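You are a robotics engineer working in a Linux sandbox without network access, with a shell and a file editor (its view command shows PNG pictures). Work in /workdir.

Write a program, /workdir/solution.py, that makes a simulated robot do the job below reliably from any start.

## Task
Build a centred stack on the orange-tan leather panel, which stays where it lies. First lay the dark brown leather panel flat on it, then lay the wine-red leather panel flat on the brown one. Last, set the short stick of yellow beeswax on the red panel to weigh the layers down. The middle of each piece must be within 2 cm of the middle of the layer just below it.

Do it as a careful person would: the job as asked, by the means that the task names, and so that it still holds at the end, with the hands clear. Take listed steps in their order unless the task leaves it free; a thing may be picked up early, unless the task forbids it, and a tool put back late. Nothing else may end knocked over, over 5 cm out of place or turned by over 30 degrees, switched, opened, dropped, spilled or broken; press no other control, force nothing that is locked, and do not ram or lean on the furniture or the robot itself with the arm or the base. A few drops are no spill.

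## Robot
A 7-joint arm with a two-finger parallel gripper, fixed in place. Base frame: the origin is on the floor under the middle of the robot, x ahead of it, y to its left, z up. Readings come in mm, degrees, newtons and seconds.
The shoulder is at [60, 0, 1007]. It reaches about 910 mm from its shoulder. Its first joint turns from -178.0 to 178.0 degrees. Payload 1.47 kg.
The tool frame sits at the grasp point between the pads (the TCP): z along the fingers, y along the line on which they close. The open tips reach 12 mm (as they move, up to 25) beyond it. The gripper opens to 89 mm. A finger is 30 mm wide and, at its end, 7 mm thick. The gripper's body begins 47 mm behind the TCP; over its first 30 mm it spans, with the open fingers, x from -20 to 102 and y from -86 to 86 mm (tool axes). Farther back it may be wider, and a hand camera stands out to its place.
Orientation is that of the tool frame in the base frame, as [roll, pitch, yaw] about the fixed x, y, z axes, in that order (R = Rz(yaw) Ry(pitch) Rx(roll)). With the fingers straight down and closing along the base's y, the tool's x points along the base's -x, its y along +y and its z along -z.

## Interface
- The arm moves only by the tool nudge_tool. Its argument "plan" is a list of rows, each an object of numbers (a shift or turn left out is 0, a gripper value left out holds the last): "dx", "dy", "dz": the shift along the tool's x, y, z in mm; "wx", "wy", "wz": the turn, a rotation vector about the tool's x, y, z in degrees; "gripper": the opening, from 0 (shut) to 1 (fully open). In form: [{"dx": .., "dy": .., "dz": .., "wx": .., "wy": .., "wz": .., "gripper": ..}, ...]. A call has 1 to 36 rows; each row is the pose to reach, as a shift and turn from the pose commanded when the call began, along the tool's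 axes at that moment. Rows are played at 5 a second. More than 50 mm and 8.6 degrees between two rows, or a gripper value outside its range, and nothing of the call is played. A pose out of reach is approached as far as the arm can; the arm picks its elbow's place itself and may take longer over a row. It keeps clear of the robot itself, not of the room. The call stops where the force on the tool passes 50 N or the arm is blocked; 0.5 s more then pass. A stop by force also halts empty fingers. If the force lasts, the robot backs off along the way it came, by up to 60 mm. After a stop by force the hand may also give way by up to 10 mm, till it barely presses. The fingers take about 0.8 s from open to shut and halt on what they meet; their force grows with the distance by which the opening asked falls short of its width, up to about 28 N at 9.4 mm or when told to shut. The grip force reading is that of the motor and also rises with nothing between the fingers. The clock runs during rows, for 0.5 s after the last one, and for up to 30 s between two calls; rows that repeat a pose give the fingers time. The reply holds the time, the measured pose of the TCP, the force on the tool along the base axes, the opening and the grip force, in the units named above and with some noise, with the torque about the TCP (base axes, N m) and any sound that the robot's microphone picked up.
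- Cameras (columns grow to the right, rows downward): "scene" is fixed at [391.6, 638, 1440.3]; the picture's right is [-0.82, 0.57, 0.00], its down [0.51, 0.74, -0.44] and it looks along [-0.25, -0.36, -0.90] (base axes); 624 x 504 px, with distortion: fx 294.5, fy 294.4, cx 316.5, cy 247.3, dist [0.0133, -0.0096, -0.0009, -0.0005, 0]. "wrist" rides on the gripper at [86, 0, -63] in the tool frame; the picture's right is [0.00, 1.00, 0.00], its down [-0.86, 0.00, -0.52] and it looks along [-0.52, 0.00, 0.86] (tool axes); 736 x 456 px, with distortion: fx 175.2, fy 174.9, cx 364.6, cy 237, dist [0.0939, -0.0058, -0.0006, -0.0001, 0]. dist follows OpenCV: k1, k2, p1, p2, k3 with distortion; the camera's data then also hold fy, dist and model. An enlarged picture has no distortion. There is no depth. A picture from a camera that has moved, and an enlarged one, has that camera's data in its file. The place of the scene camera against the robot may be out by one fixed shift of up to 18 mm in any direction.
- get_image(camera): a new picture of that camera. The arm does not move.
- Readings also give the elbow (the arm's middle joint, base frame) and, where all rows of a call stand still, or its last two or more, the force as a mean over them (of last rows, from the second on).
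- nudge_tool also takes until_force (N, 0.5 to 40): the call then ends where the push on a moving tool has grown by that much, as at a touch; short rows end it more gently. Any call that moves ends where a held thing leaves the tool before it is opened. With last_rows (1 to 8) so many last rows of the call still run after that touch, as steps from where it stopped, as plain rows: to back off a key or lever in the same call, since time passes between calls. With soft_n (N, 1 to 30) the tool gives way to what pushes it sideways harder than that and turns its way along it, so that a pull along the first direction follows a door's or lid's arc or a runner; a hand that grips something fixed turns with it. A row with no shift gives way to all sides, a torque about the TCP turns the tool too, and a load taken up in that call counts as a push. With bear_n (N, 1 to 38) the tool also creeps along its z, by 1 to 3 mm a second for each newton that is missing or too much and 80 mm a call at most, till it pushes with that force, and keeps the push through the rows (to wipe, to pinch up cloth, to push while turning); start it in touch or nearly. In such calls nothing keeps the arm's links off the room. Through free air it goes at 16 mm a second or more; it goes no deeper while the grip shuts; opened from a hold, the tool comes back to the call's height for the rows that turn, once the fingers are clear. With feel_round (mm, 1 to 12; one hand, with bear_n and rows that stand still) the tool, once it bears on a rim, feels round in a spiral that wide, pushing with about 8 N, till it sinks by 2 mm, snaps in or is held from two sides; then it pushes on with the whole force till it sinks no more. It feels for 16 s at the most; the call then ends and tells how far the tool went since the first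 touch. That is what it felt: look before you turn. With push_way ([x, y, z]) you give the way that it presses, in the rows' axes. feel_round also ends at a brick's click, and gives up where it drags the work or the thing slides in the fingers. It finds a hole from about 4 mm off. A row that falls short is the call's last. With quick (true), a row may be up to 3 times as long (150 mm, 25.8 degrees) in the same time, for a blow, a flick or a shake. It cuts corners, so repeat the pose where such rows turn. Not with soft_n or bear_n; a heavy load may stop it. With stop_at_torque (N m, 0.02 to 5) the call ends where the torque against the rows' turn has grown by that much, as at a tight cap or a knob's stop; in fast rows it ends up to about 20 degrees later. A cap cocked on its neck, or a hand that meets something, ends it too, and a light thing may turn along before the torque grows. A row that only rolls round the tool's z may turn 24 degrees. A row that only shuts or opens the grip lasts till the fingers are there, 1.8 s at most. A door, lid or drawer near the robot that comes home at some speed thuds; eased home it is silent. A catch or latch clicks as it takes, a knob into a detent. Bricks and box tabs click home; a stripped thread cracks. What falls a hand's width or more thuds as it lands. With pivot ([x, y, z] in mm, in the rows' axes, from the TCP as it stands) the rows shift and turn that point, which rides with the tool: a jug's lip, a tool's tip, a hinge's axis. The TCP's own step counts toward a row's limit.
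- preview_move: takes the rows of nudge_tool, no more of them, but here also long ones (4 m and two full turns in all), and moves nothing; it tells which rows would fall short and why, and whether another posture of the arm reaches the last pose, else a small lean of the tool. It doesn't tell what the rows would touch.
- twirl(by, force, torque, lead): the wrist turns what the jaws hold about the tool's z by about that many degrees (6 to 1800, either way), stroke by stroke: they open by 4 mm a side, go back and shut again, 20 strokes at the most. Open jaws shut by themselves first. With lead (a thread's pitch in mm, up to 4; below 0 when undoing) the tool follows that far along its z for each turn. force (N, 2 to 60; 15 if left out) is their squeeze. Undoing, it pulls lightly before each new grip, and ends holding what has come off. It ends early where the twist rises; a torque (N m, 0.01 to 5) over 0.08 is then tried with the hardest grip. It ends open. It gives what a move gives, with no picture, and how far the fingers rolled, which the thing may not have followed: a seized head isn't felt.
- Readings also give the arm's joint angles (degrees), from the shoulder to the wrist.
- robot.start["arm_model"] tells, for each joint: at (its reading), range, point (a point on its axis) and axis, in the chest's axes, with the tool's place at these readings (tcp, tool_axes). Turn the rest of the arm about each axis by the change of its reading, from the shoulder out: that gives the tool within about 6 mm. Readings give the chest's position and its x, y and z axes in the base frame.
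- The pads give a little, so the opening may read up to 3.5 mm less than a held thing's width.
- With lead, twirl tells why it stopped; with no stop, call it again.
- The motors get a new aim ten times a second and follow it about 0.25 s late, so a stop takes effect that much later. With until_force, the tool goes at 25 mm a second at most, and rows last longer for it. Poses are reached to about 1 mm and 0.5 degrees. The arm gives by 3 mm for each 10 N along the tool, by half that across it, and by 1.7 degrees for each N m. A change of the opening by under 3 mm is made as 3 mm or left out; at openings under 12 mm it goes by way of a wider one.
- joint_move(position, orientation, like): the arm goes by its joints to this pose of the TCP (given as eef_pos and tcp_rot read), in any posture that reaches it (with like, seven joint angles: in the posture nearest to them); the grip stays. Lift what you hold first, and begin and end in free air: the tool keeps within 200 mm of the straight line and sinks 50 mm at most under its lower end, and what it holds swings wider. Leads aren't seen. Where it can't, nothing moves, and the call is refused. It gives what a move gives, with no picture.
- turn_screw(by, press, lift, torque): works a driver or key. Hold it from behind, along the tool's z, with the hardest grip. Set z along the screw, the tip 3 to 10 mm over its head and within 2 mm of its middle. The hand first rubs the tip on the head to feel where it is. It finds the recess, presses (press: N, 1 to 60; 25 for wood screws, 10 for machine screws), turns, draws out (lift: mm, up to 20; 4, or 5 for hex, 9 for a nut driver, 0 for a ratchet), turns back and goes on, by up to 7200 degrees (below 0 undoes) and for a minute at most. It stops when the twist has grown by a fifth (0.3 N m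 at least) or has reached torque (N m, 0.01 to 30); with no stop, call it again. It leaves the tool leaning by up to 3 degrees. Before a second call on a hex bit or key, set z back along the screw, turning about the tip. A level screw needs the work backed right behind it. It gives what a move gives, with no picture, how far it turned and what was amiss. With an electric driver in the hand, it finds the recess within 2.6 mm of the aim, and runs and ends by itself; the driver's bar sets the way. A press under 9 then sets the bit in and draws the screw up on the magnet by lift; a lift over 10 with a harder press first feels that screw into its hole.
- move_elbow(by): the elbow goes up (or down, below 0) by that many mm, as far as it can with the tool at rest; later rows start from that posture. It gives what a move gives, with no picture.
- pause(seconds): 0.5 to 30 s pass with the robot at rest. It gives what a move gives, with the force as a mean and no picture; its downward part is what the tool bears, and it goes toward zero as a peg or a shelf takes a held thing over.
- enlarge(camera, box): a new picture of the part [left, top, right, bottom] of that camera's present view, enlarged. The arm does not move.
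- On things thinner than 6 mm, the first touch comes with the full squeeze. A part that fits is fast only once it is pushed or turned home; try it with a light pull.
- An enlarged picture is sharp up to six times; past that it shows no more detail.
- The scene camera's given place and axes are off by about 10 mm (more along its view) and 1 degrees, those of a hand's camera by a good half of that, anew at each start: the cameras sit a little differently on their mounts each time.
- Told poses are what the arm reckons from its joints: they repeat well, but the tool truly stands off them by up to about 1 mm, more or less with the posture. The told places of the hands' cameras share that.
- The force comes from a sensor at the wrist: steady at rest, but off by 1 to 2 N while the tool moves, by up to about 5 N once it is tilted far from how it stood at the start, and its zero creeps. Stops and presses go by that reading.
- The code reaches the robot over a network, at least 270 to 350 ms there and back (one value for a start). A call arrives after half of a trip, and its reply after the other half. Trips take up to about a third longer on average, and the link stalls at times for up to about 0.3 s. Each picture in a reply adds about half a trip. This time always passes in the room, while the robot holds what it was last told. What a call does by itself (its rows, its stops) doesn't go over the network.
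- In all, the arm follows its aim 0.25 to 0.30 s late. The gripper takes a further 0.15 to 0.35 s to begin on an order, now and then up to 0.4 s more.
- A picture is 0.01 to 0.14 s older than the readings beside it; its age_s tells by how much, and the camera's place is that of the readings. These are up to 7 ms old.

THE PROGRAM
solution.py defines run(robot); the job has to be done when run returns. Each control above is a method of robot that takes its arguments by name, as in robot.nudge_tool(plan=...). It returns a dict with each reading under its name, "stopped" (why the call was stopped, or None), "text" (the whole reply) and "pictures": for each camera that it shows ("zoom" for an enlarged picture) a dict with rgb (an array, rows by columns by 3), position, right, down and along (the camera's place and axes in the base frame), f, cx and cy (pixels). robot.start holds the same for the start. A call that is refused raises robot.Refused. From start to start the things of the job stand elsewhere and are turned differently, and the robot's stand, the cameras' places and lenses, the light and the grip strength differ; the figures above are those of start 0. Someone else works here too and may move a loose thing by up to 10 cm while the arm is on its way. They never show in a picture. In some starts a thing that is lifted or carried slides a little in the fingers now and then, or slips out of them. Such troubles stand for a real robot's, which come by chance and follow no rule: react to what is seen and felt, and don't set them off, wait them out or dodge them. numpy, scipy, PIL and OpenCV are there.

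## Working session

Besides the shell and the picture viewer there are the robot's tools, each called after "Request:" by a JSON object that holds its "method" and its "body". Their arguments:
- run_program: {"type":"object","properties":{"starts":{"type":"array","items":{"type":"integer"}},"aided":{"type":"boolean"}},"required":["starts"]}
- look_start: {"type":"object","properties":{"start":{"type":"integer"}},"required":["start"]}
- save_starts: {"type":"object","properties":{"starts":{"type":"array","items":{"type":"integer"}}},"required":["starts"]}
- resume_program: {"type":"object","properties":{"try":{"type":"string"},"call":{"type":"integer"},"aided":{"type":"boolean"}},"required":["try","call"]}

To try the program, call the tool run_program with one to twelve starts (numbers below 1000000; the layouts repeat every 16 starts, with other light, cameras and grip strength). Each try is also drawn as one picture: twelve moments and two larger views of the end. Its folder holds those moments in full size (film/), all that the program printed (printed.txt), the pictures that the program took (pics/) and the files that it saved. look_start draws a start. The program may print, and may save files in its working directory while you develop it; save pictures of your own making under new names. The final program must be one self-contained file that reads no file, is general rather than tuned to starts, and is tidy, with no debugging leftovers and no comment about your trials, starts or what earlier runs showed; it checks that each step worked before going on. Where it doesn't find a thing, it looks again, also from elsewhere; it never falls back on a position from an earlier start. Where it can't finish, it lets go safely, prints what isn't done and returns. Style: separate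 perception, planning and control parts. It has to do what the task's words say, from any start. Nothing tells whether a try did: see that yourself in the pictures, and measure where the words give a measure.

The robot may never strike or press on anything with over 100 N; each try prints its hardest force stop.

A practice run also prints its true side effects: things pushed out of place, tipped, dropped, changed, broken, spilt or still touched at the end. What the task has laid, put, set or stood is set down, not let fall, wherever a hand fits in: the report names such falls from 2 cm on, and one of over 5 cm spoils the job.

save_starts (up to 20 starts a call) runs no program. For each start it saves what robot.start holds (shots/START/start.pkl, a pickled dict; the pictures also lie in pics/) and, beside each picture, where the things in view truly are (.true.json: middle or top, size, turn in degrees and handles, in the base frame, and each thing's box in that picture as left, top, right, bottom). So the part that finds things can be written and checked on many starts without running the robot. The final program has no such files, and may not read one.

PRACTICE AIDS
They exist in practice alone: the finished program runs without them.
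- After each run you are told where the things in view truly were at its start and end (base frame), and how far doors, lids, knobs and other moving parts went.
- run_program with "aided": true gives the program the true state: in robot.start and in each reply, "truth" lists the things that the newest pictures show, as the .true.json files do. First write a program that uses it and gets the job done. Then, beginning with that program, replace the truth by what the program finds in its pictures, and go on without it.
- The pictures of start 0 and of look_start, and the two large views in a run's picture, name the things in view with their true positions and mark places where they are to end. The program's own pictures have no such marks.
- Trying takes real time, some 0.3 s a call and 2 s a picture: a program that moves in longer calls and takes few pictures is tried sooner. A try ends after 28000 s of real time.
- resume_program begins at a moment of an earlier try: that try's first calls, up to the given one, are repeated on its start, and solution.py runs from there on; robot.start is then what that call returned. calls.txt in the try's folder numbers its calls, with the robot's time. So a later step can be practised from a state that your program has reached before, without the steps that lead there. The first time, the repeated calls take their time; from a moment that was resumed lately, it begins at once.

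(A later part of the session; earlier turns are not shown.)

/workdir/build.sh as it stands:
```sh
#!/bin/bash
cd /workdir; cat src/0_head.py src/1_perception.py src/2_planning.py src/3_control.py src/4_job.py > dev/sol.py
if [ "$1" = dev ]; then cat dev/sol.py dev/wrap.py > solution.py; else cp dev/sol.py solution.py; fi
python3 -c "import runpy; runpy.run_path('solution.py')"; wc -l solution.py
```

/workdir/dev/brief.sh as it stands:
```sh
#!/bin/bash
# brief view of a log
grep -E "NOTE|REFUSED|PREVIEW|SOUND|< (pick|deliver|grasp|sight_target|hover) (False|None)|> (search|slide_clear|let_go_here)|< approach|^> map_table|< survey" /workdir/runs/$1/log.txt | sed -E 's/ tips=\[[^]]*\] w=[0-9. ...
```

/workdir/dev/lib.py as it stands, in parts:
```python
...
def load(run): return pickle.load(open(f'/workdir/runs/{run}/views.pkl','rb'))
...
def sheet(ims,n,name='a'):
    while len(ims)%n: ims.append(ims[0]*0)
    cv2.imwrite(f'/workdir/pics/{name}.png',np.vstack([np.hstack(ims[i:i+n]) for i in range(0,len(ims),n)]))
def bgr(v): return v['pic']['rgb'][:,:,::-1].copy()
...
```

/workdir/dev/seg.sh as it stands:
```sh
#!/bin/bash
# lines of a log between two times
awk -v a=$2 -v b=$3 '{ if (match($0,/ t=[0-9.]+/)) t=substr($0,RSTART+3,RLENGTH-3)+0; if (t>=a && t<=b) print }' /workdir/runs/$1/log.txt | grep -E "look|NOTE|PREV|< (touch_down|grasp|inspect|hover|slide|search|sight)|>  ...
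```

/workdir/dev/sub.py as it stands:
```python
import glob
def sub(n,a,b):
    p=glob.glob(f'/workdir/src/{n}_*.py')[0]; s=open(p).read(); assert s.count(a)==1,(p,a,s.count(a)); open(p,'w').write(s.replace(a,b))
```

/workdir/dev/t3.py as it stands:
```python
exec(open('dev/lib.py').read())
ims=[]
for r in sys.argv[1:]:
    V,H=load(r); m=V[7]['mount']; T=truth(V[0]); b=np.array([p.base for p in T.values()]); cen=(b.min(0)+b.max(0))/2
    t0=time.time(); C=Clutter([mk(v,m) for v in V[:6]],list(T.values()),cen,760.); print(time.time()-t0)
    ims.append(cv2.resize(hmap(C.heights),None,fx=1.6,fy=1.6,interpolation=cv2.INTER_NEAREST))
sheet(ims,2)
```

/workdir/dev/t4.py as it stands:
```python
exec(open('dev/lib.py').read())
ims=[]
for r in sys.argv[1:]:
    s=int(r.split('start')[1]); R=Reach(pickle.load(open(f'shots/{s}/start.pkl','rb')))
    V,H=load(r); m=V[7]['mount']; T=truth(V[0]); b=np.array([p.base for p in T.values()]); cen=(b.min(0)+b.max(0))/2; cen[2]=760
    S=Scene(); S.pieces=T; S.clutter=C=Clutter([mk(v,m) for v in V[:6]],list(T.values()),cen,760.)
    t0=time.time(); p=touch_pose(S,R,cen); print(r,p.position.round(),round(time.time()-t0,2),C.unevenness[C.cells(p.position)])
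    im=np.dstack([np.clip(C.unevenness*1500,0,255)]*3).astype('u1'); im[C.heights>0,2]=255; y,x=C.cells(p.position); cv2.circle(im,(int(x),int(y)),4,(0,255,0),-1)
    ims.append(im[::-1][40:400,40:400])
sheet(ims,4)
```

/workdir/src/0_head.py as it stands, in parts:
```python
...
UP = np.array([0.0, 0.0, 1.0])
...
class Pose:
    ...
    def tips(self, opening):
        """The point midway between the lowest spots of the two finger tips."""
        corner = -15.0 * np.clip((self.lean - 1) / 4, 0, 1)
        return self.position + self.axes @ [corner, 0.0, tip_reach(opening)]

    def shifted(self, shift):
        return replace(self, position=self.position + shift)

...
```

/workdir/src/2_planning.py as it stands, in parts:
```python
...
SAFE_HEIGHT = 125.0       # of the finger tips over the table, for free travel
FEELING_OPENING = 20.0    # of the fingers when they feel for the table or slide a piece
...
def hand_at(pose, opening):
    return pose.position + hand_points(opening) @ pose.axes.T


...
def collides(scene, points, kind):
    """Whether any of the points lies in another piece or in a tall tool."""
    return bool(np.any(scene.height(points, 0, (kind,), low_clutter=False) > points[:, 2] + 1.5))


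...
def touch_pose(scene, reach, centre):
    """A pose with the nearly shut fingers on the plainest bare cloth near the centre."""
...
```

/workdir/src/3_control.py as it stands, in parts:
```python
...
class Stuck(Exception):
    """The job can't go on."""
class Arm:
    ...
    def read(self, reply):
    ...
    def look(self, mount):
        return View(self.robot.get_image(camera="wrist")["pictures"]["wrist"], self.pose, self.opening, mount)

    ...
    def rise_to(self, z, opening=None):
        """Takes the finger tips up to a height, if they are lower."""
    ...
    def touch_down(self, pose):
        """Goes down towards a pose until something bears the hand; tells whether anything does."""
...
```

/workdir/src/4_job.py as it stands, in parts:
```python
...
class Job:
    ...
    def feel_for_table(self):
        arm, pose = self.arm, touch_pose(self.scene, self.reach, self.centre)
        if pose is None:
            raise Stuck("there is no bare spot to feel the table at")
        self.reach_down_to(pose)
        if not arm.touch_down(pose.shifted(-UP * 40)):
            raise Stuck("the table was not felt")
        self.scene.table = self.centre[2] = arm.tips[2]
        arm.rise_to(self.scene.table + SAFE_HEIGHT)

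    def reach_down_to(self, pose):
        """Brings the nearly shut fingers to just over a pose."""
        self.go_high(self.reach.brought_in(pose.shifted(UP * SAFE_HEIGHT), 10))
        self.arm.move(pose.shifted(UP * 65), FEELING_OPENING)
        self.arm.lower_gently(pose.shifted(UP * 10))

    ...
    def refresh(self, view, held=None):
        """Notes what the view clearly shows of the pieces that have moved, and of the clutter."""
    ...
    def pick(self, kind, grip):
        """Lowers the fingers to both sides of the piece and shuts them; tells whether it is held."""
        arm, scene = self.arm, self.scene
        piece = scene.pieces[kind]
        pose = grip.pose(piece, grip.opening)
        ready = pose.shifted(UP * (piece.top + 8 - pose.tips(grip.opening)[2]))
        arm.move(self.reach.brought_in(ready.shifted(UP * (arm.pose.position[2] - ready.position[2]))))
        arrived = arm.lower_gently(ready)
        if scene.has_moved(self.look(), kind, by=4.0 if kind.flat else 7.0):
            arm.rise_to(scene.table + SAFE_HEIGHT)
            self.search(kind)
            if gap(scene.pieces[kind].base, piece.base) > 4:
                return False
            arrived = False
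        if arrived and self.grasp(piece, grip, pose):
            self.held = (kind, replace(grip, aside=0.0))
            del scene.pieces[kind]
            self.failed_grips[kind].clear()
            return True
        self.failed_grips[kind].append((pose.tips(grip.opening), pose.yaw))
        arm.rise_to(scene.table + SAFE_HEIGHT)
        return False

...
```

View /workdir/pics/a.png

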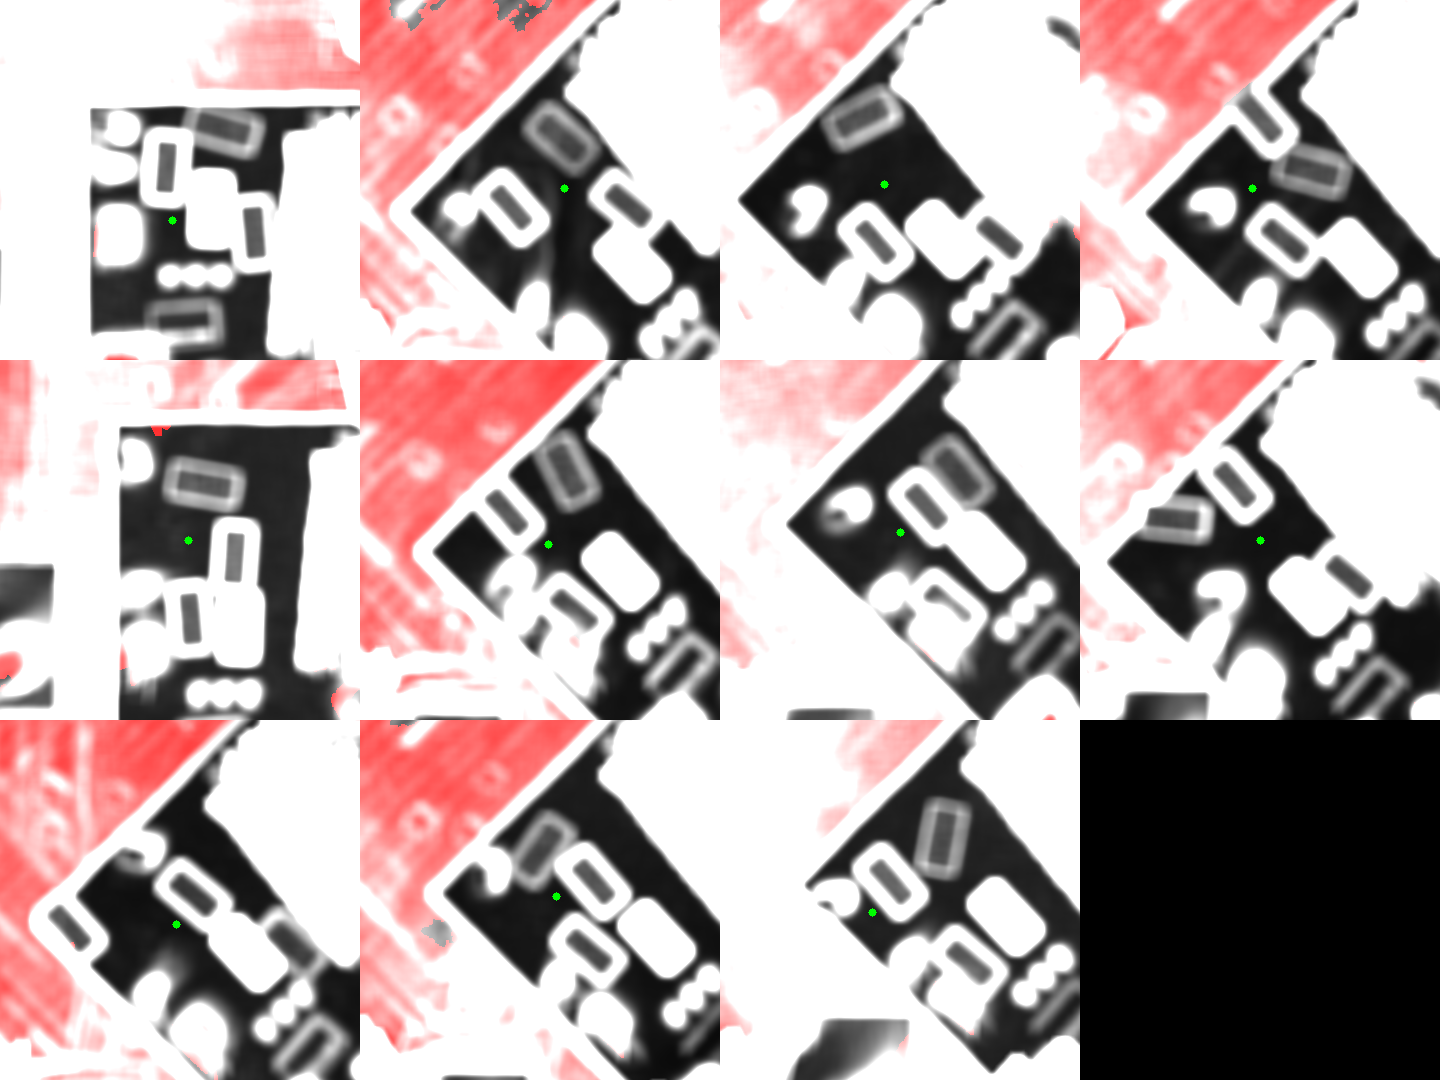

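```bash
cd /workdir; python3 - <<'E'
import sys; sys.path.insert(0,'dev')
from sub import sub
sub(4,'''        arm, pose = self.arm, touch_pose(self.scene, self.reach, self.centre)
        if pose is None:
            raise Stuck("there is no bare spot to feel the table at")
        self.reach_down_to(pose)
        if not arm.touch_down(pose.shifted(-UP * 40)):
            raise Stuck("the table was not felt")
        self.scene.table = self.centre[2] = arm.tips[2]
        arm.rise_to(self.scene.table + SAFE_HEIGHT)
''','''        arm, scene = self.arm, self.scene
        for _ in range(3):
            pose = touch_pose(scene, self.reach, self.centre)
            if pose is None:
                break
            self.reach_down_to(pose)
            self.refresh(self.look())
            if not collides(scene, hand_at(pose, FEELING_OPENING), None) and arm.touch_down(pose.shifted(-UP * 40)):
                scene.table = self.centre[2] = arm.tips[2]
                arm.rise_to(scene.table + SAFE_HEIGHT)
                return
        raise Stuck("the table could not be felt")
''')
E
sed -i 's/V\[7\]/V[8]/' dev/t3.py dev/t4.py; ./build.sh dev
```

```text
1445 solution.py
```

Request:
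{"method": "run_program", "body": {"starts": [8,11,12,13,14,15], "aided": true}}

```text
start 8: the program ran to its end; ended at 223 s after 119 calls; force stops 0; side effects: none; picture: runs/015_start8/film.png
truly, at the start (base frame, mm): stiff leather panel middle [201.0, 632.0, 761.0], turned -139.0 degrees; stiff leather panel middle [77.0, 565.0, 761.0], turned -96.0 degrees; stiff leather panel middle [427.0, 450.0, 761.0], turned -130.0 degrees; beeswax block middle [168.0, 413.0, 770.0], turned 3.0 degrees; felt dauber middle [148.0, 326.0, 787.0], turned -135.0 degrees; nail brush middle [240.0, 234.0, 777.0], turned -45.0 degrees; stiff leather panel middle [346.0, 411.0, 761.0], turned -137.0 degrees; empty bobbin middle [378.0, 259.0, 766.0], turned -55.0 degrees; empty bobbin middle [413.0, 294.0, 766.0], turned -95.0 degrees; empty bobbin middle [448.0, 330.0, 766.0], turned -135.0 degrees; two-way coil zip middle [408.0, 568.0, 764.0], turned -135.0 degrees; zip tape middle [373.0, 615.0, 762.0], turned to -0.0 degrees (shut 0.0, open 100.0); zip tape middle [447.0, 522.0, 762.0], turned to 0.0 degrees (shut 0.0, open 100.0); zip tape middle [336.0, 662.0, 761.0], turned to 0.0 degrees (shut 0.0, open 100.0); zip tape middle [485.0, 478.0, 762.0], turned to -0.0 degrees (shut 0.0, open 100.0); zip slider middle [445.0, 563.0, 762.0], slid to 0.0 (shut 0.0, open 103.0)
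truly, at the end (base frame, mm): stiff leather panel middle [77.0, 565.0, 764.0], turned -96.0 degrees; stiff leather panel middle [77.0, 565.0, 761.0], turned -96.0 degrees; stiff leather panel middle [77.0, 566.0, 767.0], turned -95.0 degrees; beeswax block middle [76.0, 566.0, 779.0], turned -6.0 degrees; felt dauber middle [148.0, 326.0, 787.0], turned -135.0 degrees; zip tape middle [295.0, 707.0, 762.0], turned to 0.0 degrees (shut 0.0, open 100.0); zip slider middle [298.0, 705.0, 762.0], slid to 0.0 (shut 0.0, open 312.0); zip pull middle [305.0, 697.0, 765.0], turned to -0.0 degrees (shut 0.0, open 165.0); zip tape middle [336.0, 662.0, 761.0], turned to 0.0 degrees (shut 0.0, open 100.0); zip tape middle [301.0, 746.0, 764.0], turned to 0.1 degrees (shut 0.0, open 100.0); zip tape middle [373.0, 615.0, 762.0], turned to -0.0 degrees (shut 0.0, open 100.0); zip tape middle [349.0, 697.0, 763.0], turned to -0.1 degrees (shut 0.0, open 100.0); zip pull middle [303.0, 777.0, 765.0], turned to -0.0 degrees (shut 0.0, open 165.0); zip slider middle [311.0, 769.0, 762.0], slid to 0.0 (shut 0.0, open 364.0); stiff leather panel middle [346.0, 411.0, 761.0], turned -137.0 degrees; zip tape middle [322.0, 760.0, 763.0], turned to -0.0 degrees (shut 0.0, open 100.0)
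truly, parts that move: zip tape turns from 0 (shut) to 100 (open) degrees: -0 at the start, -0 to -0 on the way, -0 at the end; zip tape turns from 0 (shut) to 100 (open) degrees: 0 at the start, 0 to 0.2 on the way, -0 at the end; zip tape turns from 0 (shut) to 100 (open) degrees: 0 at the start, 0 to 0 on the way, 0 at the end; zip tape turns from 0 (shut) to 100 (open) degrees: -0 at the start, -0 to 0.2 on the way, 0.2 at the end; zip slider slides from 0 (shut) to 103 (open) mm: 0 at the start, 0 to 0 on the way, 0 at the end; zip pull turns from 0 (shut) to 165 (open) degrees: -0 at the start, -0 to -0 on the way, -0 at the end; zip slider slides from 0 (shut) to 312 (open) mm: -0 at the start, -0 to -0 on the way, 0 at the end; zip tape turns from 0 (shut) to 100 (open) degrees: 0 at the start, 0 to 0 on the way, 0 at the end
The brown panel lies 1 mm off the middle of the orange panel.
The red panel lies 1 mm off the middle of the brown panel.
The beeswax lies 2 mm off the middle of the red panel.

start 11: the program ran to its end; ended at 142 s after 81 calls; force stops 0; side effects: none; picture: runs/015_start11/film.png
truly, at the start (base frame, mm): stiff leather panel middle [131.0, 593.0, 761.0], turned -139.0 degrees; stiff leather panel middle [175.0, 665.0, 761.0], turned 43.0 degrees; stiff leather panel middle [230.0, 460.0, 761.0], turned -130.0 degrees; beeswax block middle [13.0, 494.0, 770.0], turned -70.0 degrees; nail brush middle [180.0, 364.0, 777.0], turned -45.0 degrees; felt dauber middle [88.0, 456.0, 787.0], turned -135.0 degrees; empty bobbin middle [318.0, 389.0, 766.0], turned -55.0 degrees; empty bobbin middle [353.0, 424.0, 766.0], turned -95.0 degrees; stiff leather panel middle [286.0, 541.0, 761.0], turned -137.0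 degrees; empty bobbin middle [389.0, 460.0, 766.0], turned -135.0 degrees; job card middle [411.0, 342.0, 761.0], turned -131.0 degrees; ink pad middle [399.0, 188.0, 768.0], turned -135.0 degrees; two-way coil zip middle [443.0, 603.0, 764.0], turned -135.0 degrees; rubber stamp middle [530.0, 290.0, 799.0], turned -55.0 degrees; zip tape middle [482.0, 558.0, 762.0], turned to 0.0 degrees (shut 0.0, open 100.0); zip tape middle [408.0, 651.0, 762.0], turned to -0.0 degrees (shut 0.0, open 100.0)
truly, at the end (base frame, mm): stiff leather panel middle [176.0, 666.0, 764.0], turned -136.0 degrees; stiff leather panel middle [175.0, 665.0, 761.0], turned 43.0 degrees; stiff leather panel middle [178.0, 666.0, 767.0], turned -136.0 degrees; beeswax block middle [177.0, 667.0, 779.0], turned -46.0 degrees; stiff leather panel middle [286.0, 541.0, 761.0], turned -137.0 degrees; zip tape middle [330.0, 742.0, 762.0], turned to 0.0 degrees (shut 0.0, open 100.0); zip slider middle [333.0, 740.0, 762.0], slid to -0.0 (shut 0.0, open 312.0); zip pull middle [341.0, 732.0, 765.0], turned to -0.0 degrees (shut 0.0, open 165.0); zip tape middle [337.0, 781.0, 764.0], turned to 0.0 degrees (shut 0.0, open 100.0); zip tape middle [371.0, 697.0, 761.0], turned to 0.0 degrees (shut 0.0, open 100.0); zip pull middle [339.0, 812.0, 765.0], turned to -0.0 degrees (shut 0.0, open 165.0); zip tape middle [384.0, 732.0, 763.0], turned to -0.0 degrees (shut 0.0, open 100.0); felt dauber middle [88.0, 456.0, 787.0], turned -135.0 degrees; zip slider middle [346.0, 804.0, 762.0], slid to -0.0 (shut 0.0, open 364.0); zip tape middle [357.0, 795.0, 763.0], turned to -0.0 degrees (shut 0.0, open 100.0); zip tape middle [408.0, 651.0, 762.0], turned to -0.0 degrees (shut 0.0, open 100.0)
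truly, parts that move: zip tape turns from 0 (shut) to 100 (open) degrees: 0 at the start, 0 to 0 on the way, 0 at the end; zip tape turns from 0 (shut) to 100 (open) degrees: -0 at the start, -0 to -0 on the way, -0 at the end; zip tape turns from 0 (shut) to 100 (open) degrees: 0 at the start, 0 to 0 on the way, 0 at the end; zip pull turns from 0 (shut) to 165 (open) degrees: -0 at the start, -0 to -0 on the way, -0 at the end; zip tape turns from 0 (shut) to 100 (open) degrees: 0 at the start, 0 to 0 on the way, 0 at the end; zip tape turns from 0 (shut) to 100 (open) degrees: 0 at the start, 0 to 0 on the way, 0 at the end; zip tape turns from 0 (shut) to 100 (open) degrees: -0 at the start, -0 to -0 on the way, -0 at the end; zip pull turns from 0 (shut) to 165 (open) degrees: -0 at the start, -0 to -0 on the way, -0 at the end
The brown panel lies 2 mm off the middle of the orange panel.
The red panel lies 1 mm off the middle of the brown panel.
The beeswax lies 1 mm off the middle of the red panel.

start 12: the program ran to its end; ended at 156 s after 82 calls; force stops 0; side effects: none; picture: runs/015_start12/film.png
truly, at the start (base frame, mm): stiff leather panel middle [100.0, 617.0, 761.0], turned -139.0 degrees; stiff leather panel middle [197.0, 462.0, 761.0], turned -20.0 degrees; stiff leather panel middle [281.0, 361.0, 761.0], turned -130.0 degrees; beeswax block middle [68.0, 372.0, 770.0], turned 41.0 degrees; felt dauber middle [139.0, 334.0, 787.0], turned -135.0 degrees; nail brush middle [231.0, 243.0, 777.0], turned -45.0 degrees; stiff leather panel middle [337.0, 419.0, 761.0], turned -137.0 degrees; empty bobbin middle [369.0, 267.0, 766.0], turned -55.0 degrees; empty bobbin middle [404.0, 303.0, 766.0], turned -95.0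 degrees; empty bobbin middle [440.0, 338.0, 766.0], turned -135.0 degrees; zip tape middle [411.0, 558.0, 762.0], turned to 0.0 degrees (shut 0.0, open 100.0); two-way coil zip middle [373.0, 603.0, 764.0], turned -135.0 degrees; zip tape middle [449.0, 513.0, 762.0], turned to -0.0 degrees (shut 0.0, open 100.0); zip slider middle [410.0, 598.0, 762.0], slid to 0.0 (shut 0.0, open 103.0); zip tape middle [337.0, 651.0, 762.0], turned to -0.0 degrees (shut 0.0, open 100.0); zip tape middle [491.0, 464.0, 763.0], turned to -0.0 degrees (shut 0.0, open 100.0)
truly, at the end (base frame, mm): stiff leather panel middle [196.0, 463.0, 767.0], turned 160.0 degrees; beeswax block middle [196.0, 463.0, 779.0], turned 70.0 degrees; felt dauber middle [139.0, 334.0, 787.0], turned -135.0 degrees; stiff leather panel middle [337.0, 419.0, 761.0], turned -137.0 degrees; nail brush middle [231.0, 243.0, 777.0], turned -45.0 degrees; two-way coil zip middle [373.0, 603.0, 764.0], turned -135.0 degrees; zip tape middle [337.0, 651.0, 762.0], turned to -0.0 degrees (shut 0.0, open 100.0); zip tape middle [411.0, 558.0, 762.0], turned to 0.0 degrees (shut 0.0, open 100.0); zip slider middle [410.0, 598.0, 762.0], slid to 0.0 (shut 0.0, open 103.0); zip tape middle [300.0, 697.0, 761.0], turned to 0.0 degrees (shut 0.0, open 100.0); zip tape middle [416.0, 595.0, 761.0], turned to 0.0 degrees (shut 0.0, open 100.0); zip tape middle [449.0, 513.0, 762.0], turned to -0.0 degrees (shut 0.0, open 100.0); empty bobbin middle [369.0, 267.0, 766.0], turned -55.0 degrees; empty bobbin middle [404.0, 303.0, 766.0], turned -95.0 degrees; zip tape middle [393.0, 637.0, 765.0], turned to -0.1 degrees (shut 0.0, open 100.0); zip pull middle [395.0, 639.0, 768.0], turned to -0.0 degrees (shut 0.0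, open 165.0)
truly, parts that move: zip tape turns from 0 (shut) to 100 (open) degrees: 0 at the start, 0 to 0 on the way, 0 at the end; zip tape turns from 0 (shut) to 100 (open) degrees: -0 at the start, -0 to -0 on the way, -0 at the end; zip slider slides from 0 (shut) to 103 (open) mm: 0 at the start, 0 to 0 on the way, 0 at the end; zip tape turns from 0 (shut) to 100 (open) degrees: -0 at the start, -0 to -0 on the way, -0 at the end; zip tape turns from 0 (shut) to 100 (open) degrees: -0 at the start, -0 to -0 on the way, -0 at the end; zip tape turns from 0 (shut) to 100 (open) degrees: 0 at the start, 0 to 0 on the way, 0 at the end; zip pull turns from 0 (shut) to 165 (open) degrees: -0 at the start, -0 to -0 on the way, -0 at the end; zip slider slides from 0 (shut) to 312 (open) mm: -0 at the start, -0 to -0 on the way, -0 at the end
The brown panel lies 1 mm off the middle of the orange panel.
The red panel lies 1 mm off the middle of the brown panel.
The beeswax lies 1 mm off the middle of the red panel.

start 13: the program ran to its end; ended at 202 s after 109 calls; force stops 0; side effects: none; picture: runs/015_start13/film.png
truly, at the start (base frame, mm): stiff leather panel middle [435.0, 440.0, 761.0], turned 176.0 degrees; stiff leather panel middle [602.0, 412.0, 761.0], turned 90.0 degrees; stiff leather panel middle [430.0, 300.0, 761.0], turned -175.0 degrees; beeswax block middle [335.0, 470.0, 770.0], turned -100.0 degrees; felt dauber middle [335.0, 360.0, 787.0], turned 180.0 degrees; nail brush middle [335.0, 230.0, 777.0], turned -90.0 degrees; stiff leather panel middle [535.0, 280.0, 761.0], turned 178.0 degrees; empty bobbin middle [450.0, 150.0, 766.0], turned -100.0 degrees; empty bobbin middle [500.0, 150.0, 766.0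], turned -140.0 degrees; empty bobbin middle [550.0, 150.0, 766.0], turned 180.0 degrees; job card middle [482.0, 51.0, 761.0], turned -176.0 degrees; zip tape middle [699.0, 271.0, 762.0], turned to -0.0 degrees (shut 0.0, open 100.0); zip tape middle [706.0, 330.0, 761.0], turned to 0.0 degrees (shut 0.0, open 100.0); two-way coil zip middle [690.0, 213.0, 764.0], turned 180.0 degrees; zip tape middle [709.0, 391.0, 762.0], turned to 0.0 degrees (shut 0.0, open 100.0); zip tape middle [685.0, 153.0, 762.0], turned to 0.0 degrees (shut 0.0, open 100.0)
truly, at the end (base frame, mm): stiff leather panel middle [605.0, 412.0, 764.0], turned 89.0 degrees; stiff leather panel middle [602.0, 412.0, 761.0], turned 90.0 degrees; stiff leather panel middle [602.0, 413.0, 767.0], turned 89.0 degrees; beeswax block middle [605.0, 412.0, 779.0], turned 179.0 degrees; zip pull middle [709.0, 376.0, 765.0], turned to -0.0 degrees (shut 0.0, open 165.0); zip tape middle [709.0, 391.0, 762.0], turned to 0.0 degrees (shut 0.0, open 100.0); zip slider middle [709.0, 388.0, 762.0], slid to -0.0 (shut 0.0, open 312.0); zip tape middle [706.0, 330.0, 761.0], turned to 0.0 degrees (shut 0.0, open 100.0); zip tape middle [741.0, 414.0, 764.0], turned to 0.0 degrees (shut 0.0, open 100.0); stiff leather panel middle [535.0, 279.0, 761.0], turned 178.0 degrees; zip tape middle [739.0, 346.0, 763.0], turned to -0.0 degrees (shut 0.0, open 100.0); zip tape middle [765.0, 409.0, 763.0], turned to -0.0 degrees (shut 0.0, open 100.0); zip tape middle [761.0, 349.0, 762.0], turned to 0.0 degrees (shut 0.0, open 100.0); zip tape middle [699.0, 271.0, 762.0], turned to -0.0 degrees (shut 0.0, open 100.0); zip pull middle [783.0, 452.0, 765.0], turned to -0.0 degrees (shut 0.0, open 165.0); fine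 metal zip middle [739.0, 282.0, 764.0], turned -180.0 degrees
truly, parts that move: zip tape turns from 0 (shut) to 100 (open) degrees: -0 at the start, -0 to -0 on the way, -0 at the end; zip tape turns from 0 (shut) to 100 (open) degrees: 0 at the start, 0 to 0 on the way, 0 at the end; zip tape turns from 0 (shut) to 100 (open) degrees: 0 at the start, 0 to 0 on the way, 0 at the end; zip tape turns from 0 (shut) to 100 (open) degrees: 0 at the start, 0 to 0 on the way, 0 at the end; zip tape turns from 0 (shut) to 100 (open) degrees: 0 at the start, 0 to 0 on the way, 0 at the end; zip tape turns from 0 (shut) to 100 (open) degrees: -0 at the start, -0 to -0 on the way, -0 at the end; zip tape turns from 0 (shut) to 100 (open) degrees: -0 at the start, -0 to -0 on the way, -0 at the end; zip pull turns from 0 (shut) to 165 (open) degrees: -0 at the start, -0 to -0 on the way, -0 at the end
The brown panel lies 3 mm off the middle of the orange panel.
The red panel lies 3 mm off the middle of the brown panel.
The beeswax lies 1 mm off the middle of the red panel.

start 14: the program ran to its end; ended at 220 s after 122 calls; force stops 0; side effects: none; picture: runs/015_start14/film.png
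truly, at the start (base frame, mm): stiff leather panel middle [525.0, 379.0, 761.0], turned 176.0 degrees; stiff leather panel middle [633.0, 387.0, 761.0], turned -26.0 degrees; stiff leather panel middle [484.0, 219.0, 761.0], turned -175.0 degrees; beeswax block middle [357.0, 379.0, 770.0], turned 145.0 degrees; felt dauber middle [385.0, 313.0, 787.0], turned 180.0 degrees; nail brush middle [385.0, 183.0, 777.0], turned -90.0 degrees; stiff leather panel middle [585.0, 233.0, 761.0], turned 178.0 degrees; empty bobbin middle [500.0, 103.0, 766.0], turned -100.0 degrees; empty bobbin middle [550.0, 103.0, 766.0], turned -140.0 degrees
truly, at the end (base frame, mm): stiff leather panel middle [633.0, 387.0, 761.0], turned -26.0 degrees; stiff leather panel middle [631.0, 389.0, 767.0], turned 154.0 degrees; beeswax block middle [632.0, 388.0, 779.0], turned 64.0 degrees; zip tape middle [759.0, 341.0, 762.0], turned to 0.0 degrees (shut 0.0, open 100.0); zip slider middle [759.0, 338.0, 762.0], slid to -0.0 (shut 0.0, open 312.0); zip pull middle [759.0, 326.0, 765.0], turned to -0.0 degrees (shut 0.0, open 165.0); zip tape middle [791.0, 364.0, 764.0], turned to 0.0 degrees (shut 0.0, open 100.0); stiff leather panel middle [585.0, 233.0, 761.0], turned 178.0 degrees; zip tape middle [756.0, 280.0, 761.0], turned to 0.0 degrees (shut 0.0, open 100.0); zip pull middle [814.0, 384.0, 765.0], turned to -0.0 degrees (shut 0.0, open 165.0); zip tape middle [789.0, 296.0, 763.0], turned to -0.0 degrees (shut 0.0, open 100.0); zip slider middle [813.0, 374.0, 762.0], slid to -0.0 (shut 0.0, open 364.0); zip tape middle [815.0, 359.0, 763.0], turned to -0.0 degrees (shut 0.0, open 100.0); zip tape middle [811.0, 299.0, 762.0], turned to 0.0 degrees (shut 0.0, open 100.0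); zip pull middle [833.0, 402.0, 765.0], turned to -0.0 degrees (shut 0.0, open 165.0); zip slider middle [833.0, 387.0, 762.0], slid to 0.0 (shut 0.0, open 403.0)
truly, parts that move: zip tape turns from 0 (shut) to 100 (open) degrees: 0 at the start, 0 to 0 on the way, 0 at the end; zip tape turns from 0 (shut) to 100 (open) degrees: 0 at the start, 0 to 0 on the way, 0 at the end; zip tape turns from 0 (shut) to 100 (open) degrees: -0 at the start, -0 to -0 on the way, -0 at the end; zip tape turns from 0 (shut) to 100 (open) degrees: 0 at the start, 0 to 0 on the way, 0 at the end; zip tape turns from 0 (shut) to 100 (open) degrees: -0 at the start, -0 to -0 on the way, -0 at the end; zip tape turns from 0 (shut) to 100 (open) degrees: -0 at the start, -0 to -0 on the way, -0 at the end; zip pull turns from 0 (shut) to 165 (open) degrees: -0 at the start, -0 to -0 on the way, -0 at the end; zip slider slides from 0 (shut) to 312 (open) mm: -0 at the start, -0 to -0 on the way, -0 at the end
The brown panel lies 4 mm off the middle of the orange panel.
The red panel lies 1 mm off the middle of the brown panel.
The beeswax lies 4 mm off the middle of the red panel.

start 15: the program ran to its end; ended at 158 s after 83 calls; force stops 0; side effects: none; picture: runs/015_start15/film.png
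truly, at the start (base frame, mm): stiff leather panel middle [165.0, 664.0, 761.0], turned -139.0 degrees; stiff leather panel middle [206.0, 735.0, 761.0], turned -142.0 degrees; stiff leather panel middle [184.0, 379.0, 761.0], turned -130.0 degrees; beeswax block middle [3.0, 518.0, 770.0], turned 15.0 degrees; nail brush middle [241.0, 425.0, 777.0], turned -45.0 degrees; empty bobbin middle [379.0, 450.0, 766.0], turned -55.0 degrees; ink pad middle [460.0, 248.0, 768.0], turned -135.0 degrees; job card middle [471.0, 402.0, 761.0], turned -131.0 degrees; empty bobbin middle [414.0, 485.0, 766.0], turned -95.0 degrees; empty bobbin middle [450.0, 520.0, 766.0], turned -135.0 degrees; rubber stamp middle [591.0, 351.0, 799.0], turned -55.0 degrees; zip tape middle [526.0, 499.0, 763.0], turned to -0.0 degrees (shut 0.0, open 100.0); zip tape middle [485.0, 548.0, 762.0], turned to -0.0 degrees (shut 0.0, open 100.0); felt dauber middle [149.0, 517.0, 787.0], turned -135.0 degrees; stiff leather panel middle [347.0, 602.0, 761.0], turned -137.0 degrees; zip tape middle [447.0, 593.0, 762.0], turned to 0.0 degrees (shut 0.0, open 100.0)
truly, at the end (base frame, mm): stiff leather panel middle [203.0, 733.0, 764.0], turned -142.0 degrees; stiff leather panel middle [203.0, 733.0, 761.0], turned -142.0 degrees; stiff leather panel middle [204.0, 732.0, 767.0], turned -142.0 degrees; beeswax block middle [204.0, 735.0, 779.0], turned 88.0 degrees; zip tape middle [295.0, 778.0, 762.0], turned to 0.0 degrees (shut 0.0, open 100.0); zip slider middle [298.0, 776.0, 762.0], slid to -0.0 (shut 0.0, open 312.0); zip pull middle [306.0, 768.0, 765.0], turned to -0.0 degrees (shut 0.0, open 165.0); zip tape middle [302.0, 817.0, 764.0], turned to 0.0 degrees (shut 0.0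, open 100.0); zip tape middle [336.0, 733.0, 761.0], turned to 0.0 degrees (shut 0.0, open 100.0); zip pull middle [304.0, 848.0, 765.0], turned to -0.0 degrees (shut 0.0, open 165.0); zip slider middle [311.0, 839.0, 762.0], slid to -0.0 (shut 0.0, open 364.0); zip tape middle [349.0, 767.0, 763.0], turned to -0.0 degrees (shut 0.0, open 100.0); zip tape middle [322.0, 831.0, 763.0], turned to -0.0 degrees (shut 0.0, open 100.0); zip tape middle [362.0, 785.0, 762.0], turned to 0.0 degrees (shut 0.0, open 100.0); zip pull middle [305.0, 873.0, 765.0], turned to -0.0 degrees (shut 0.0, open 165.0); zip slider middle [315.0, 862.0, 762.0], slid to 0.0 (shut 0.0, open 403.0)
truly, parts that move: zip tape turns from 0 (shut) to 100 (open) degrees: -0 at the start, -0 to -0 on the way, -0 at the end; zip tape turns from 0 (shut) to 100 (open) degrees: -0 at the start, -0 to -0 on the way, -0 at the end; zip tape turns from 0 (shut) to 100 (open) degrees: 0 at the start, 0 to 0 on the way, 0 at the end; zip pull turns from 0 (shut) to 165 (open) degrees: -0 at the start, -0 to -0 on the way, -0 at the end; zip tape turns from 0 (shut) to 100 (open) degrees: 0 at the start, 0 to 0 on the way, 0 at the end; zip slider slides from 0 (shut) to 312 (open) mm: -0 at the start, -0 to -0 on the way, -0 at the end; zip tape turns from 0 (shut) to 100 (open) degrees: 0 at the start, 0 to 0 on the way, 0 at the end; zip tape turns from 0 (shut) to 100 (open) degrees: -0 at the start, -0 to -0 on the way, -0 at the end
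The brown panel lies 1 mm off the middle of the orange panel.
The red panel lies 0 mm off the middle of the brown panel.
The beeswax lies 1 mm off the middle of the red panel.
```

```bash
cd /workdir; for d in $(ls -dt runs/* | head -6 | sort); do echo == $d; dev/brief.sh $(basename $d); done
```

```text
== runs/015_start11
< survey None t=42.1 ora(175.6,665.3,759.7,133) bro(132.7,592.5,759.7,131) red(231.4,459.0,759.7,140) bee(12.4,492.9,759.7,109) False 
< approach G(t0 s66 a0.0 b1.5 o75.0 l8) t=51.4 False
< approach G(t0 s66 a30.0 b0 o76 l8) t=82.2 False
< approach G(t0 s40 a0.0 b0.0 o62 l0) t=113.6 False
== runs/015_start12
< survey None t=45.1 ora(196.9,462.1,760.0,70) bro(100.3,617.3,760.0,131) red(280.4,361.6,760.0,140) bee(67.0,371.4,760.0,41) False 
< approach G(t0 s66 a0.0 b0 o76 l0) t=56.1 False
< approach G(t0 s66 a0.0 b0 o74 l0) t=91.5 False
< approach G(t0 s40 a0.0 b0.0 o62 l0) t=126.7 False
== runs/015_start13
< survey None t=46.8 ora(602.6,412.0,759.9,-1) bro(434.8,440.7,759.9,86) red(429.7,300.1,759.9,95) bee(335.4,469.8,759.9,80) False 
< approach G(t0 s66 a0.0 b0 o76 l0) t=58.2 False
      NOTE nudge_tool stopped in row 8: the held thing left the tool [46.1, 41.5, -6.0, 84.3, 5.1, 54.7, -10.1]
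  < sight_target False t=73.4 ora(602.6,412.0,759.9,-1) red(429.7,300.1,759.9,95) bee(335.4,469.8,759.9,80) bro(531.5,419.5,759.9,49) False 
< deliver False t=73.4 
< approach G(t0 s66 a-40.0 b0 o76 l0) t=79.9 False
< approach G(t0 s66 a0.0 b0 o76 l0) t=115.7 False
      NOTE nudge_tool stopped in row 7: the held thing left the tool [37.3, 22.2, -1.6, 115.8, 1.3, 42.1, -31.3]
  < sight_target False t=129.9 ora(602.3,411.6,759.9,-1) bee(335.4,469.8,759.9,80) bro(605.8,411.3,762.9,-1) red(483.4,305.4,759.9,66) False 
< deliver False t=129.9 
< approach G(t0 s66 a40.0 b0 o76 l8) t=136.6 False
< approach G(t0 s40 a0.0 b0.0 o62 l0) t=172.5 False
== runs/015_start14
< survey None t=46.1 ora(633.6,385.5,759.6,63) bro(525.6,377.7,759.6,86) red(483.8,217.8,759.6,95) bee(356.8,377.9,759.6,145) False 
< approach G(t0 s66 a0.0 b0 o76 l0) t=58.3 False
< approach G(t0 s66 a20.0 b0 o76 l8) t=91.2 False
      NOTE nudge_tool stopped in row 9: the held thing left the tool [38.6, 27.9, -2.6, 105.7, 9.8, 40.8, -47.3]
  < sight_target False t=105.0 ora(633.7,384.7,759.6,63) bee(356.8,377.9,759.6,145) bro(633.9,384.6,762.6,63) red(516.3,326.4,759.6,77) False 
< deliver False t=105.0 
< approach G(t0 s66 a0.0 b0 o76 l0) t=110.6 False
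    NOTE nudge_tool stopped in row 5: the held thing left the tool [33.2, 41.8, 2.4, 81.1, -1.8, 57.2, -26.7]
< deliver False t=128.9 
< approach G(t0 s66 a-40.0 b0 o76 l28) t=135.8 False
> map_table [view,view,view,view]
< approach G(t0 s40 a0.0 b0.0 o62 l0) t=191.8 False
== runs/015_start15
  REFUSED joint_move it found no way there; nothing moved
< survey None t=45.9 ora(206.3,734.9,759.4,128) bro(164.8,664.0,759.4,131) red(183.9,378.0,759.4,140) bee(2.4,517.8,759.4,15) False 
< approach G(t0 s66 a-40.0 b0 o76 l20) t=56.8 False
< approach G(t0 s66 a-10.0 b0 o76 l16) t=88.8 False
< approach G(t0 s40 a0.0 b0.0 o62 l12) t=128.1 False
== runs/015_start8
< survey None t=46.3 ora(77.6,565.2,759.9,174) bro(201.4,632.4,759.9,131) red(427.5,449.7,759.9,140) bee(168.5,412.6,759.9,3) False 
< approach G(t0 s66 a0.0 b0 o76 l0) t=58.5 False
      NOTE nudge_tool stopped in row 5: the held thing left the tool [76.2, 45.3, 7.3, 78.0, -6.5, 57.0, -62.2]
  < sight_target False t=73.5 ora(77.6,565.2,759.9,174) red(427.5,449.7,759.9,140) bee(168.5,412.6,759.9,3) bro(158.8,642.8,759.9,147) False 
< deliver False t=73.5 
< approach G(t0 s66 a0.0 b0 o76 l0) t=79.7 False
      NOTE nudge_tool stopped in row 8: the held thing left the tool [78.1, 47.0, 11.5, 75.5, -10.3, 58.4, -75.3]
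  < sight_target False t=94.8 ora(77.6,565.2,759.9,174) red(427.5,449.7,759.9,140) bee(168.5,412.6,759.9,3) bro(107.7,654.6,759.9,167) False 
< deliver False t=94.8 
< approach G(t180 s66 a-10.0 b0 o76 l8) t=104.6 False
< approach G(t0 s66 a-10.0 b0 o74 l0) t=140.5 False
      NOTE nudge_tool stopped in row 11: the held thing left the tool [61.0, 41.1, 10.1, 85.3, -8.5, 54.5, -80.8]
  < sight_target False t=155.8 ora(76.1,565.0,759.9,174) bee(168.5,412.6,759.9,3) bro(76.6,565.9,762.9,-186) red(280.7,589.6,759.9,154) False 
< deliver False t=155.8 
< approach G(t0 s66 a0.0 b0 o76 l0) t=162.3 False
< approach G(t90 s60 a0.0 b0.0 o82 l0) t=197.1 False
```

```bash
cd /workdir; dev/seg.sh 015_start15 50 90 | cut -c1-150; echo; dev/seg.sh 015_start14 125 175 | cut -c1-190; cat > dev/t5.py <<'E'
exec(open('dev/lib.py').read())
r=sys.argv[1]; V,H=load(r); sheet([bgr(V[int(i)]) for i in sys.argv[2:]],2)
E
python3 - <<'E'
exec(open('dev/lib.py').read())
V,H=load('015_start15'); V2,_=load('015_start14')
sheet([bgr(V[8]),bgr(V[9])]+[bgr(V2[i]) for i in (22,25)],2)
E
```

```text
  look 8 (s,165,664,761,-139) (s,206,735,761,-142) (s,184,379,761,-130) (b,3,518,770,15)
  > grasp bro(165.6,663.8,759.4,131) G(t0 s66 a-40.0 b0 o76 l20) P(186,640,780,131,20)
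    < touch_down True t=66.5 tips=[192.4,633.6,760.4] w=76.0 
  < grasp True t=68.4 tips=[192.5,633.8,759.9] w=66.0 
    > carry_to P(127,682,786,128,20) 30
    look 9 (s,104,707,792,-140,1) (s,203,733,761,-142) (s,184,379,761,-130) (b,3,518,770,15)
  < sight_target True t=70.9 tips=[131.0,674.4,789.3] w=66.0 ora(204.0,732.4,759.4,128) red(183.9,378.0,759.4,140) bee(2.4,517.8,759.4,15) False G(t0 
  > carry_to P(225,705,786,128,20) 30.0
    look 10 (s,203,733,774,-142,1) (s,203,733,761,-142) (s,184,379,761,-130) (b,3,518,770,15)
  < hover P(224,706,786,127,20) t=76.2 tips=[228.5,699.9,772.7] w=66.0 G(t0 s66 a-40.9 b0.0 o76 l20)
  < touch_down True t=80.8 tips=[228.7,700.2,762.6] w=66.0 
  look 11 (s,203,733,764,-142) (s,203,733,761,-142) (s,184,379,761,-130) (b,3,518,770,15)
< inspect None t=83.8 tips=[229.1,698.5,883.7] w=74.8 ora(204.0,732.4,759.4,128) red(183.9,378.0,759.4,140) bee(2.4,517.8,759.4,15) bro(203.6,733.1,76
  look 12 (s,203,733,764,-142) (s,203,733,761,-142) (s,184,379,761,-130) (b,3,518,770,15)
  look 13 (s,203,733,764,-142) (s,203,733,761,-142) (s,184,379,761,-130) (b,3,518,770,15)
  > grasp red(184.7,378.7,759.4,140) G(t0 s66 a-10.0 b0 o76 l16) P(185,379,780,140,16)

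    look 17 (s,633,386,764,153) (s,633,387,761,-26) (s,549,429,804,153) (b,357,379,770,145)
  < sight_target True t=125.8 tips=[549.4,427.5,802.1] w=66.0 ora(633.7,384.7,759.6,63) bee(356.8,377.9,759.6,145) bro(633.1,384.0,762.6,63) False G(t0 s66 a0.0 b0.0 o76 l0)
  > carry_to P(633,384,785,63,0) 30.0
    NOTE nudge_tool stopped in row 5: the held thing left the tool
  look 18 (s,633,386,764,153) (s,633,387,761,-26) (s,564,384,765,155,6) (b,357,379,770,145)
< inspect None t=130.7 tips=[584.4,366.8,886.1] w=54.8 ora(633.7,384.7,759.6,63) bee(356.8,377.9,759.6,145) bro(633.7,384.5,762.6,63) red(563.9,381.8,759.6,64) False 
  look 19 (s,633,386,764,153) (s,633,387,761,-26) (s,564,384,765,155,6) (b,357,379,770,145)
  look 20 (s,633,386,764,153) (s,633,387,761,-26) (s,564,384,765,155,6) (b,357,379,770,145)
  > grasp red(564.7,382.6,759.6,64) G(t0 s66 a-40.0 b0 o76 l28) P(550,351,782,64,28)
    < touch_down True t=145.2 tips=[547.8,346.7,761.4] w=75.5 
  < grasp True t=147.1 tips=[547.7,346.9,761.3] w=66.0 
    > carry_to P(720,345,790,63,28) 30
    look 21 (s,631,389,764,153) (s,633,387,761,-26) (s,736,379,801,154,6) (b,357,379,770,145)
  < sight_target True t=150.4 tips=[718.4,340.9,797.0] w=66.0 ora(633.7,384.7,759.6,63) bee(356.8,377.9,759.6,145) bro(632.2,388.1,762.6,63) True G(t0 s66 a-40.8 b0.0 o76 l28)
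  > carry_to P(615,355,790,63,28) 30.0
    look 22 (s,631,389,764,153) (s,633,387,761,-26) (s,632,389,780,154,6) (b,357,379,770,145)
  < hover P(616,355,790,63,28) t=157.3 tips=[614.2,351.3,775.9] w=66.0 G(t0 s66 a-41.0 b0.0 o76 l28)
  < touch_down True t=161.5 tips=[613.9,352.1,767.0] w=66.0 
  look 23 (s,631,390,764,153) (s,633,387,761,-26) (s,631,389,767,154) (b,357,379,770,145)
< inspect None t=164.8 tips=[612.8,350.2,884.5] w=74.5 ora(633.7,384.7,759.6,63) bee(356.8,377.9,759.6,145) bro(632.2,388.1,762.6,63) red(631.7,388.6,765.6,64) True 
look 24 (s,631,390,764,153) (s,633,387,761,-26) (s,631,389,767,154) (b,357,379,770,145)
look 25 (s,631,390,764,153) (s,633,387,761,-26) (s,631,389,767,154) (b,357,379,770,145)
look 26 (s,631,390,764,153) (s,633,387,761,-26) (s,631,389,767,154) (b,357,379,770,145)
look 27 (s,631,390,764,153) (s,633,387,761,-26) (s,631,389,767,154) (b,357,379,770,145)
look 28 (s,631,390,764,153) (s,633,387,761,-26) (s,631,389,767,154) (b,357,379,770,145)
look 29 (s,631,390,764,153) (s,633,387,761,-26) (s,631,389,767,154) (b,357,379,770,145)
```

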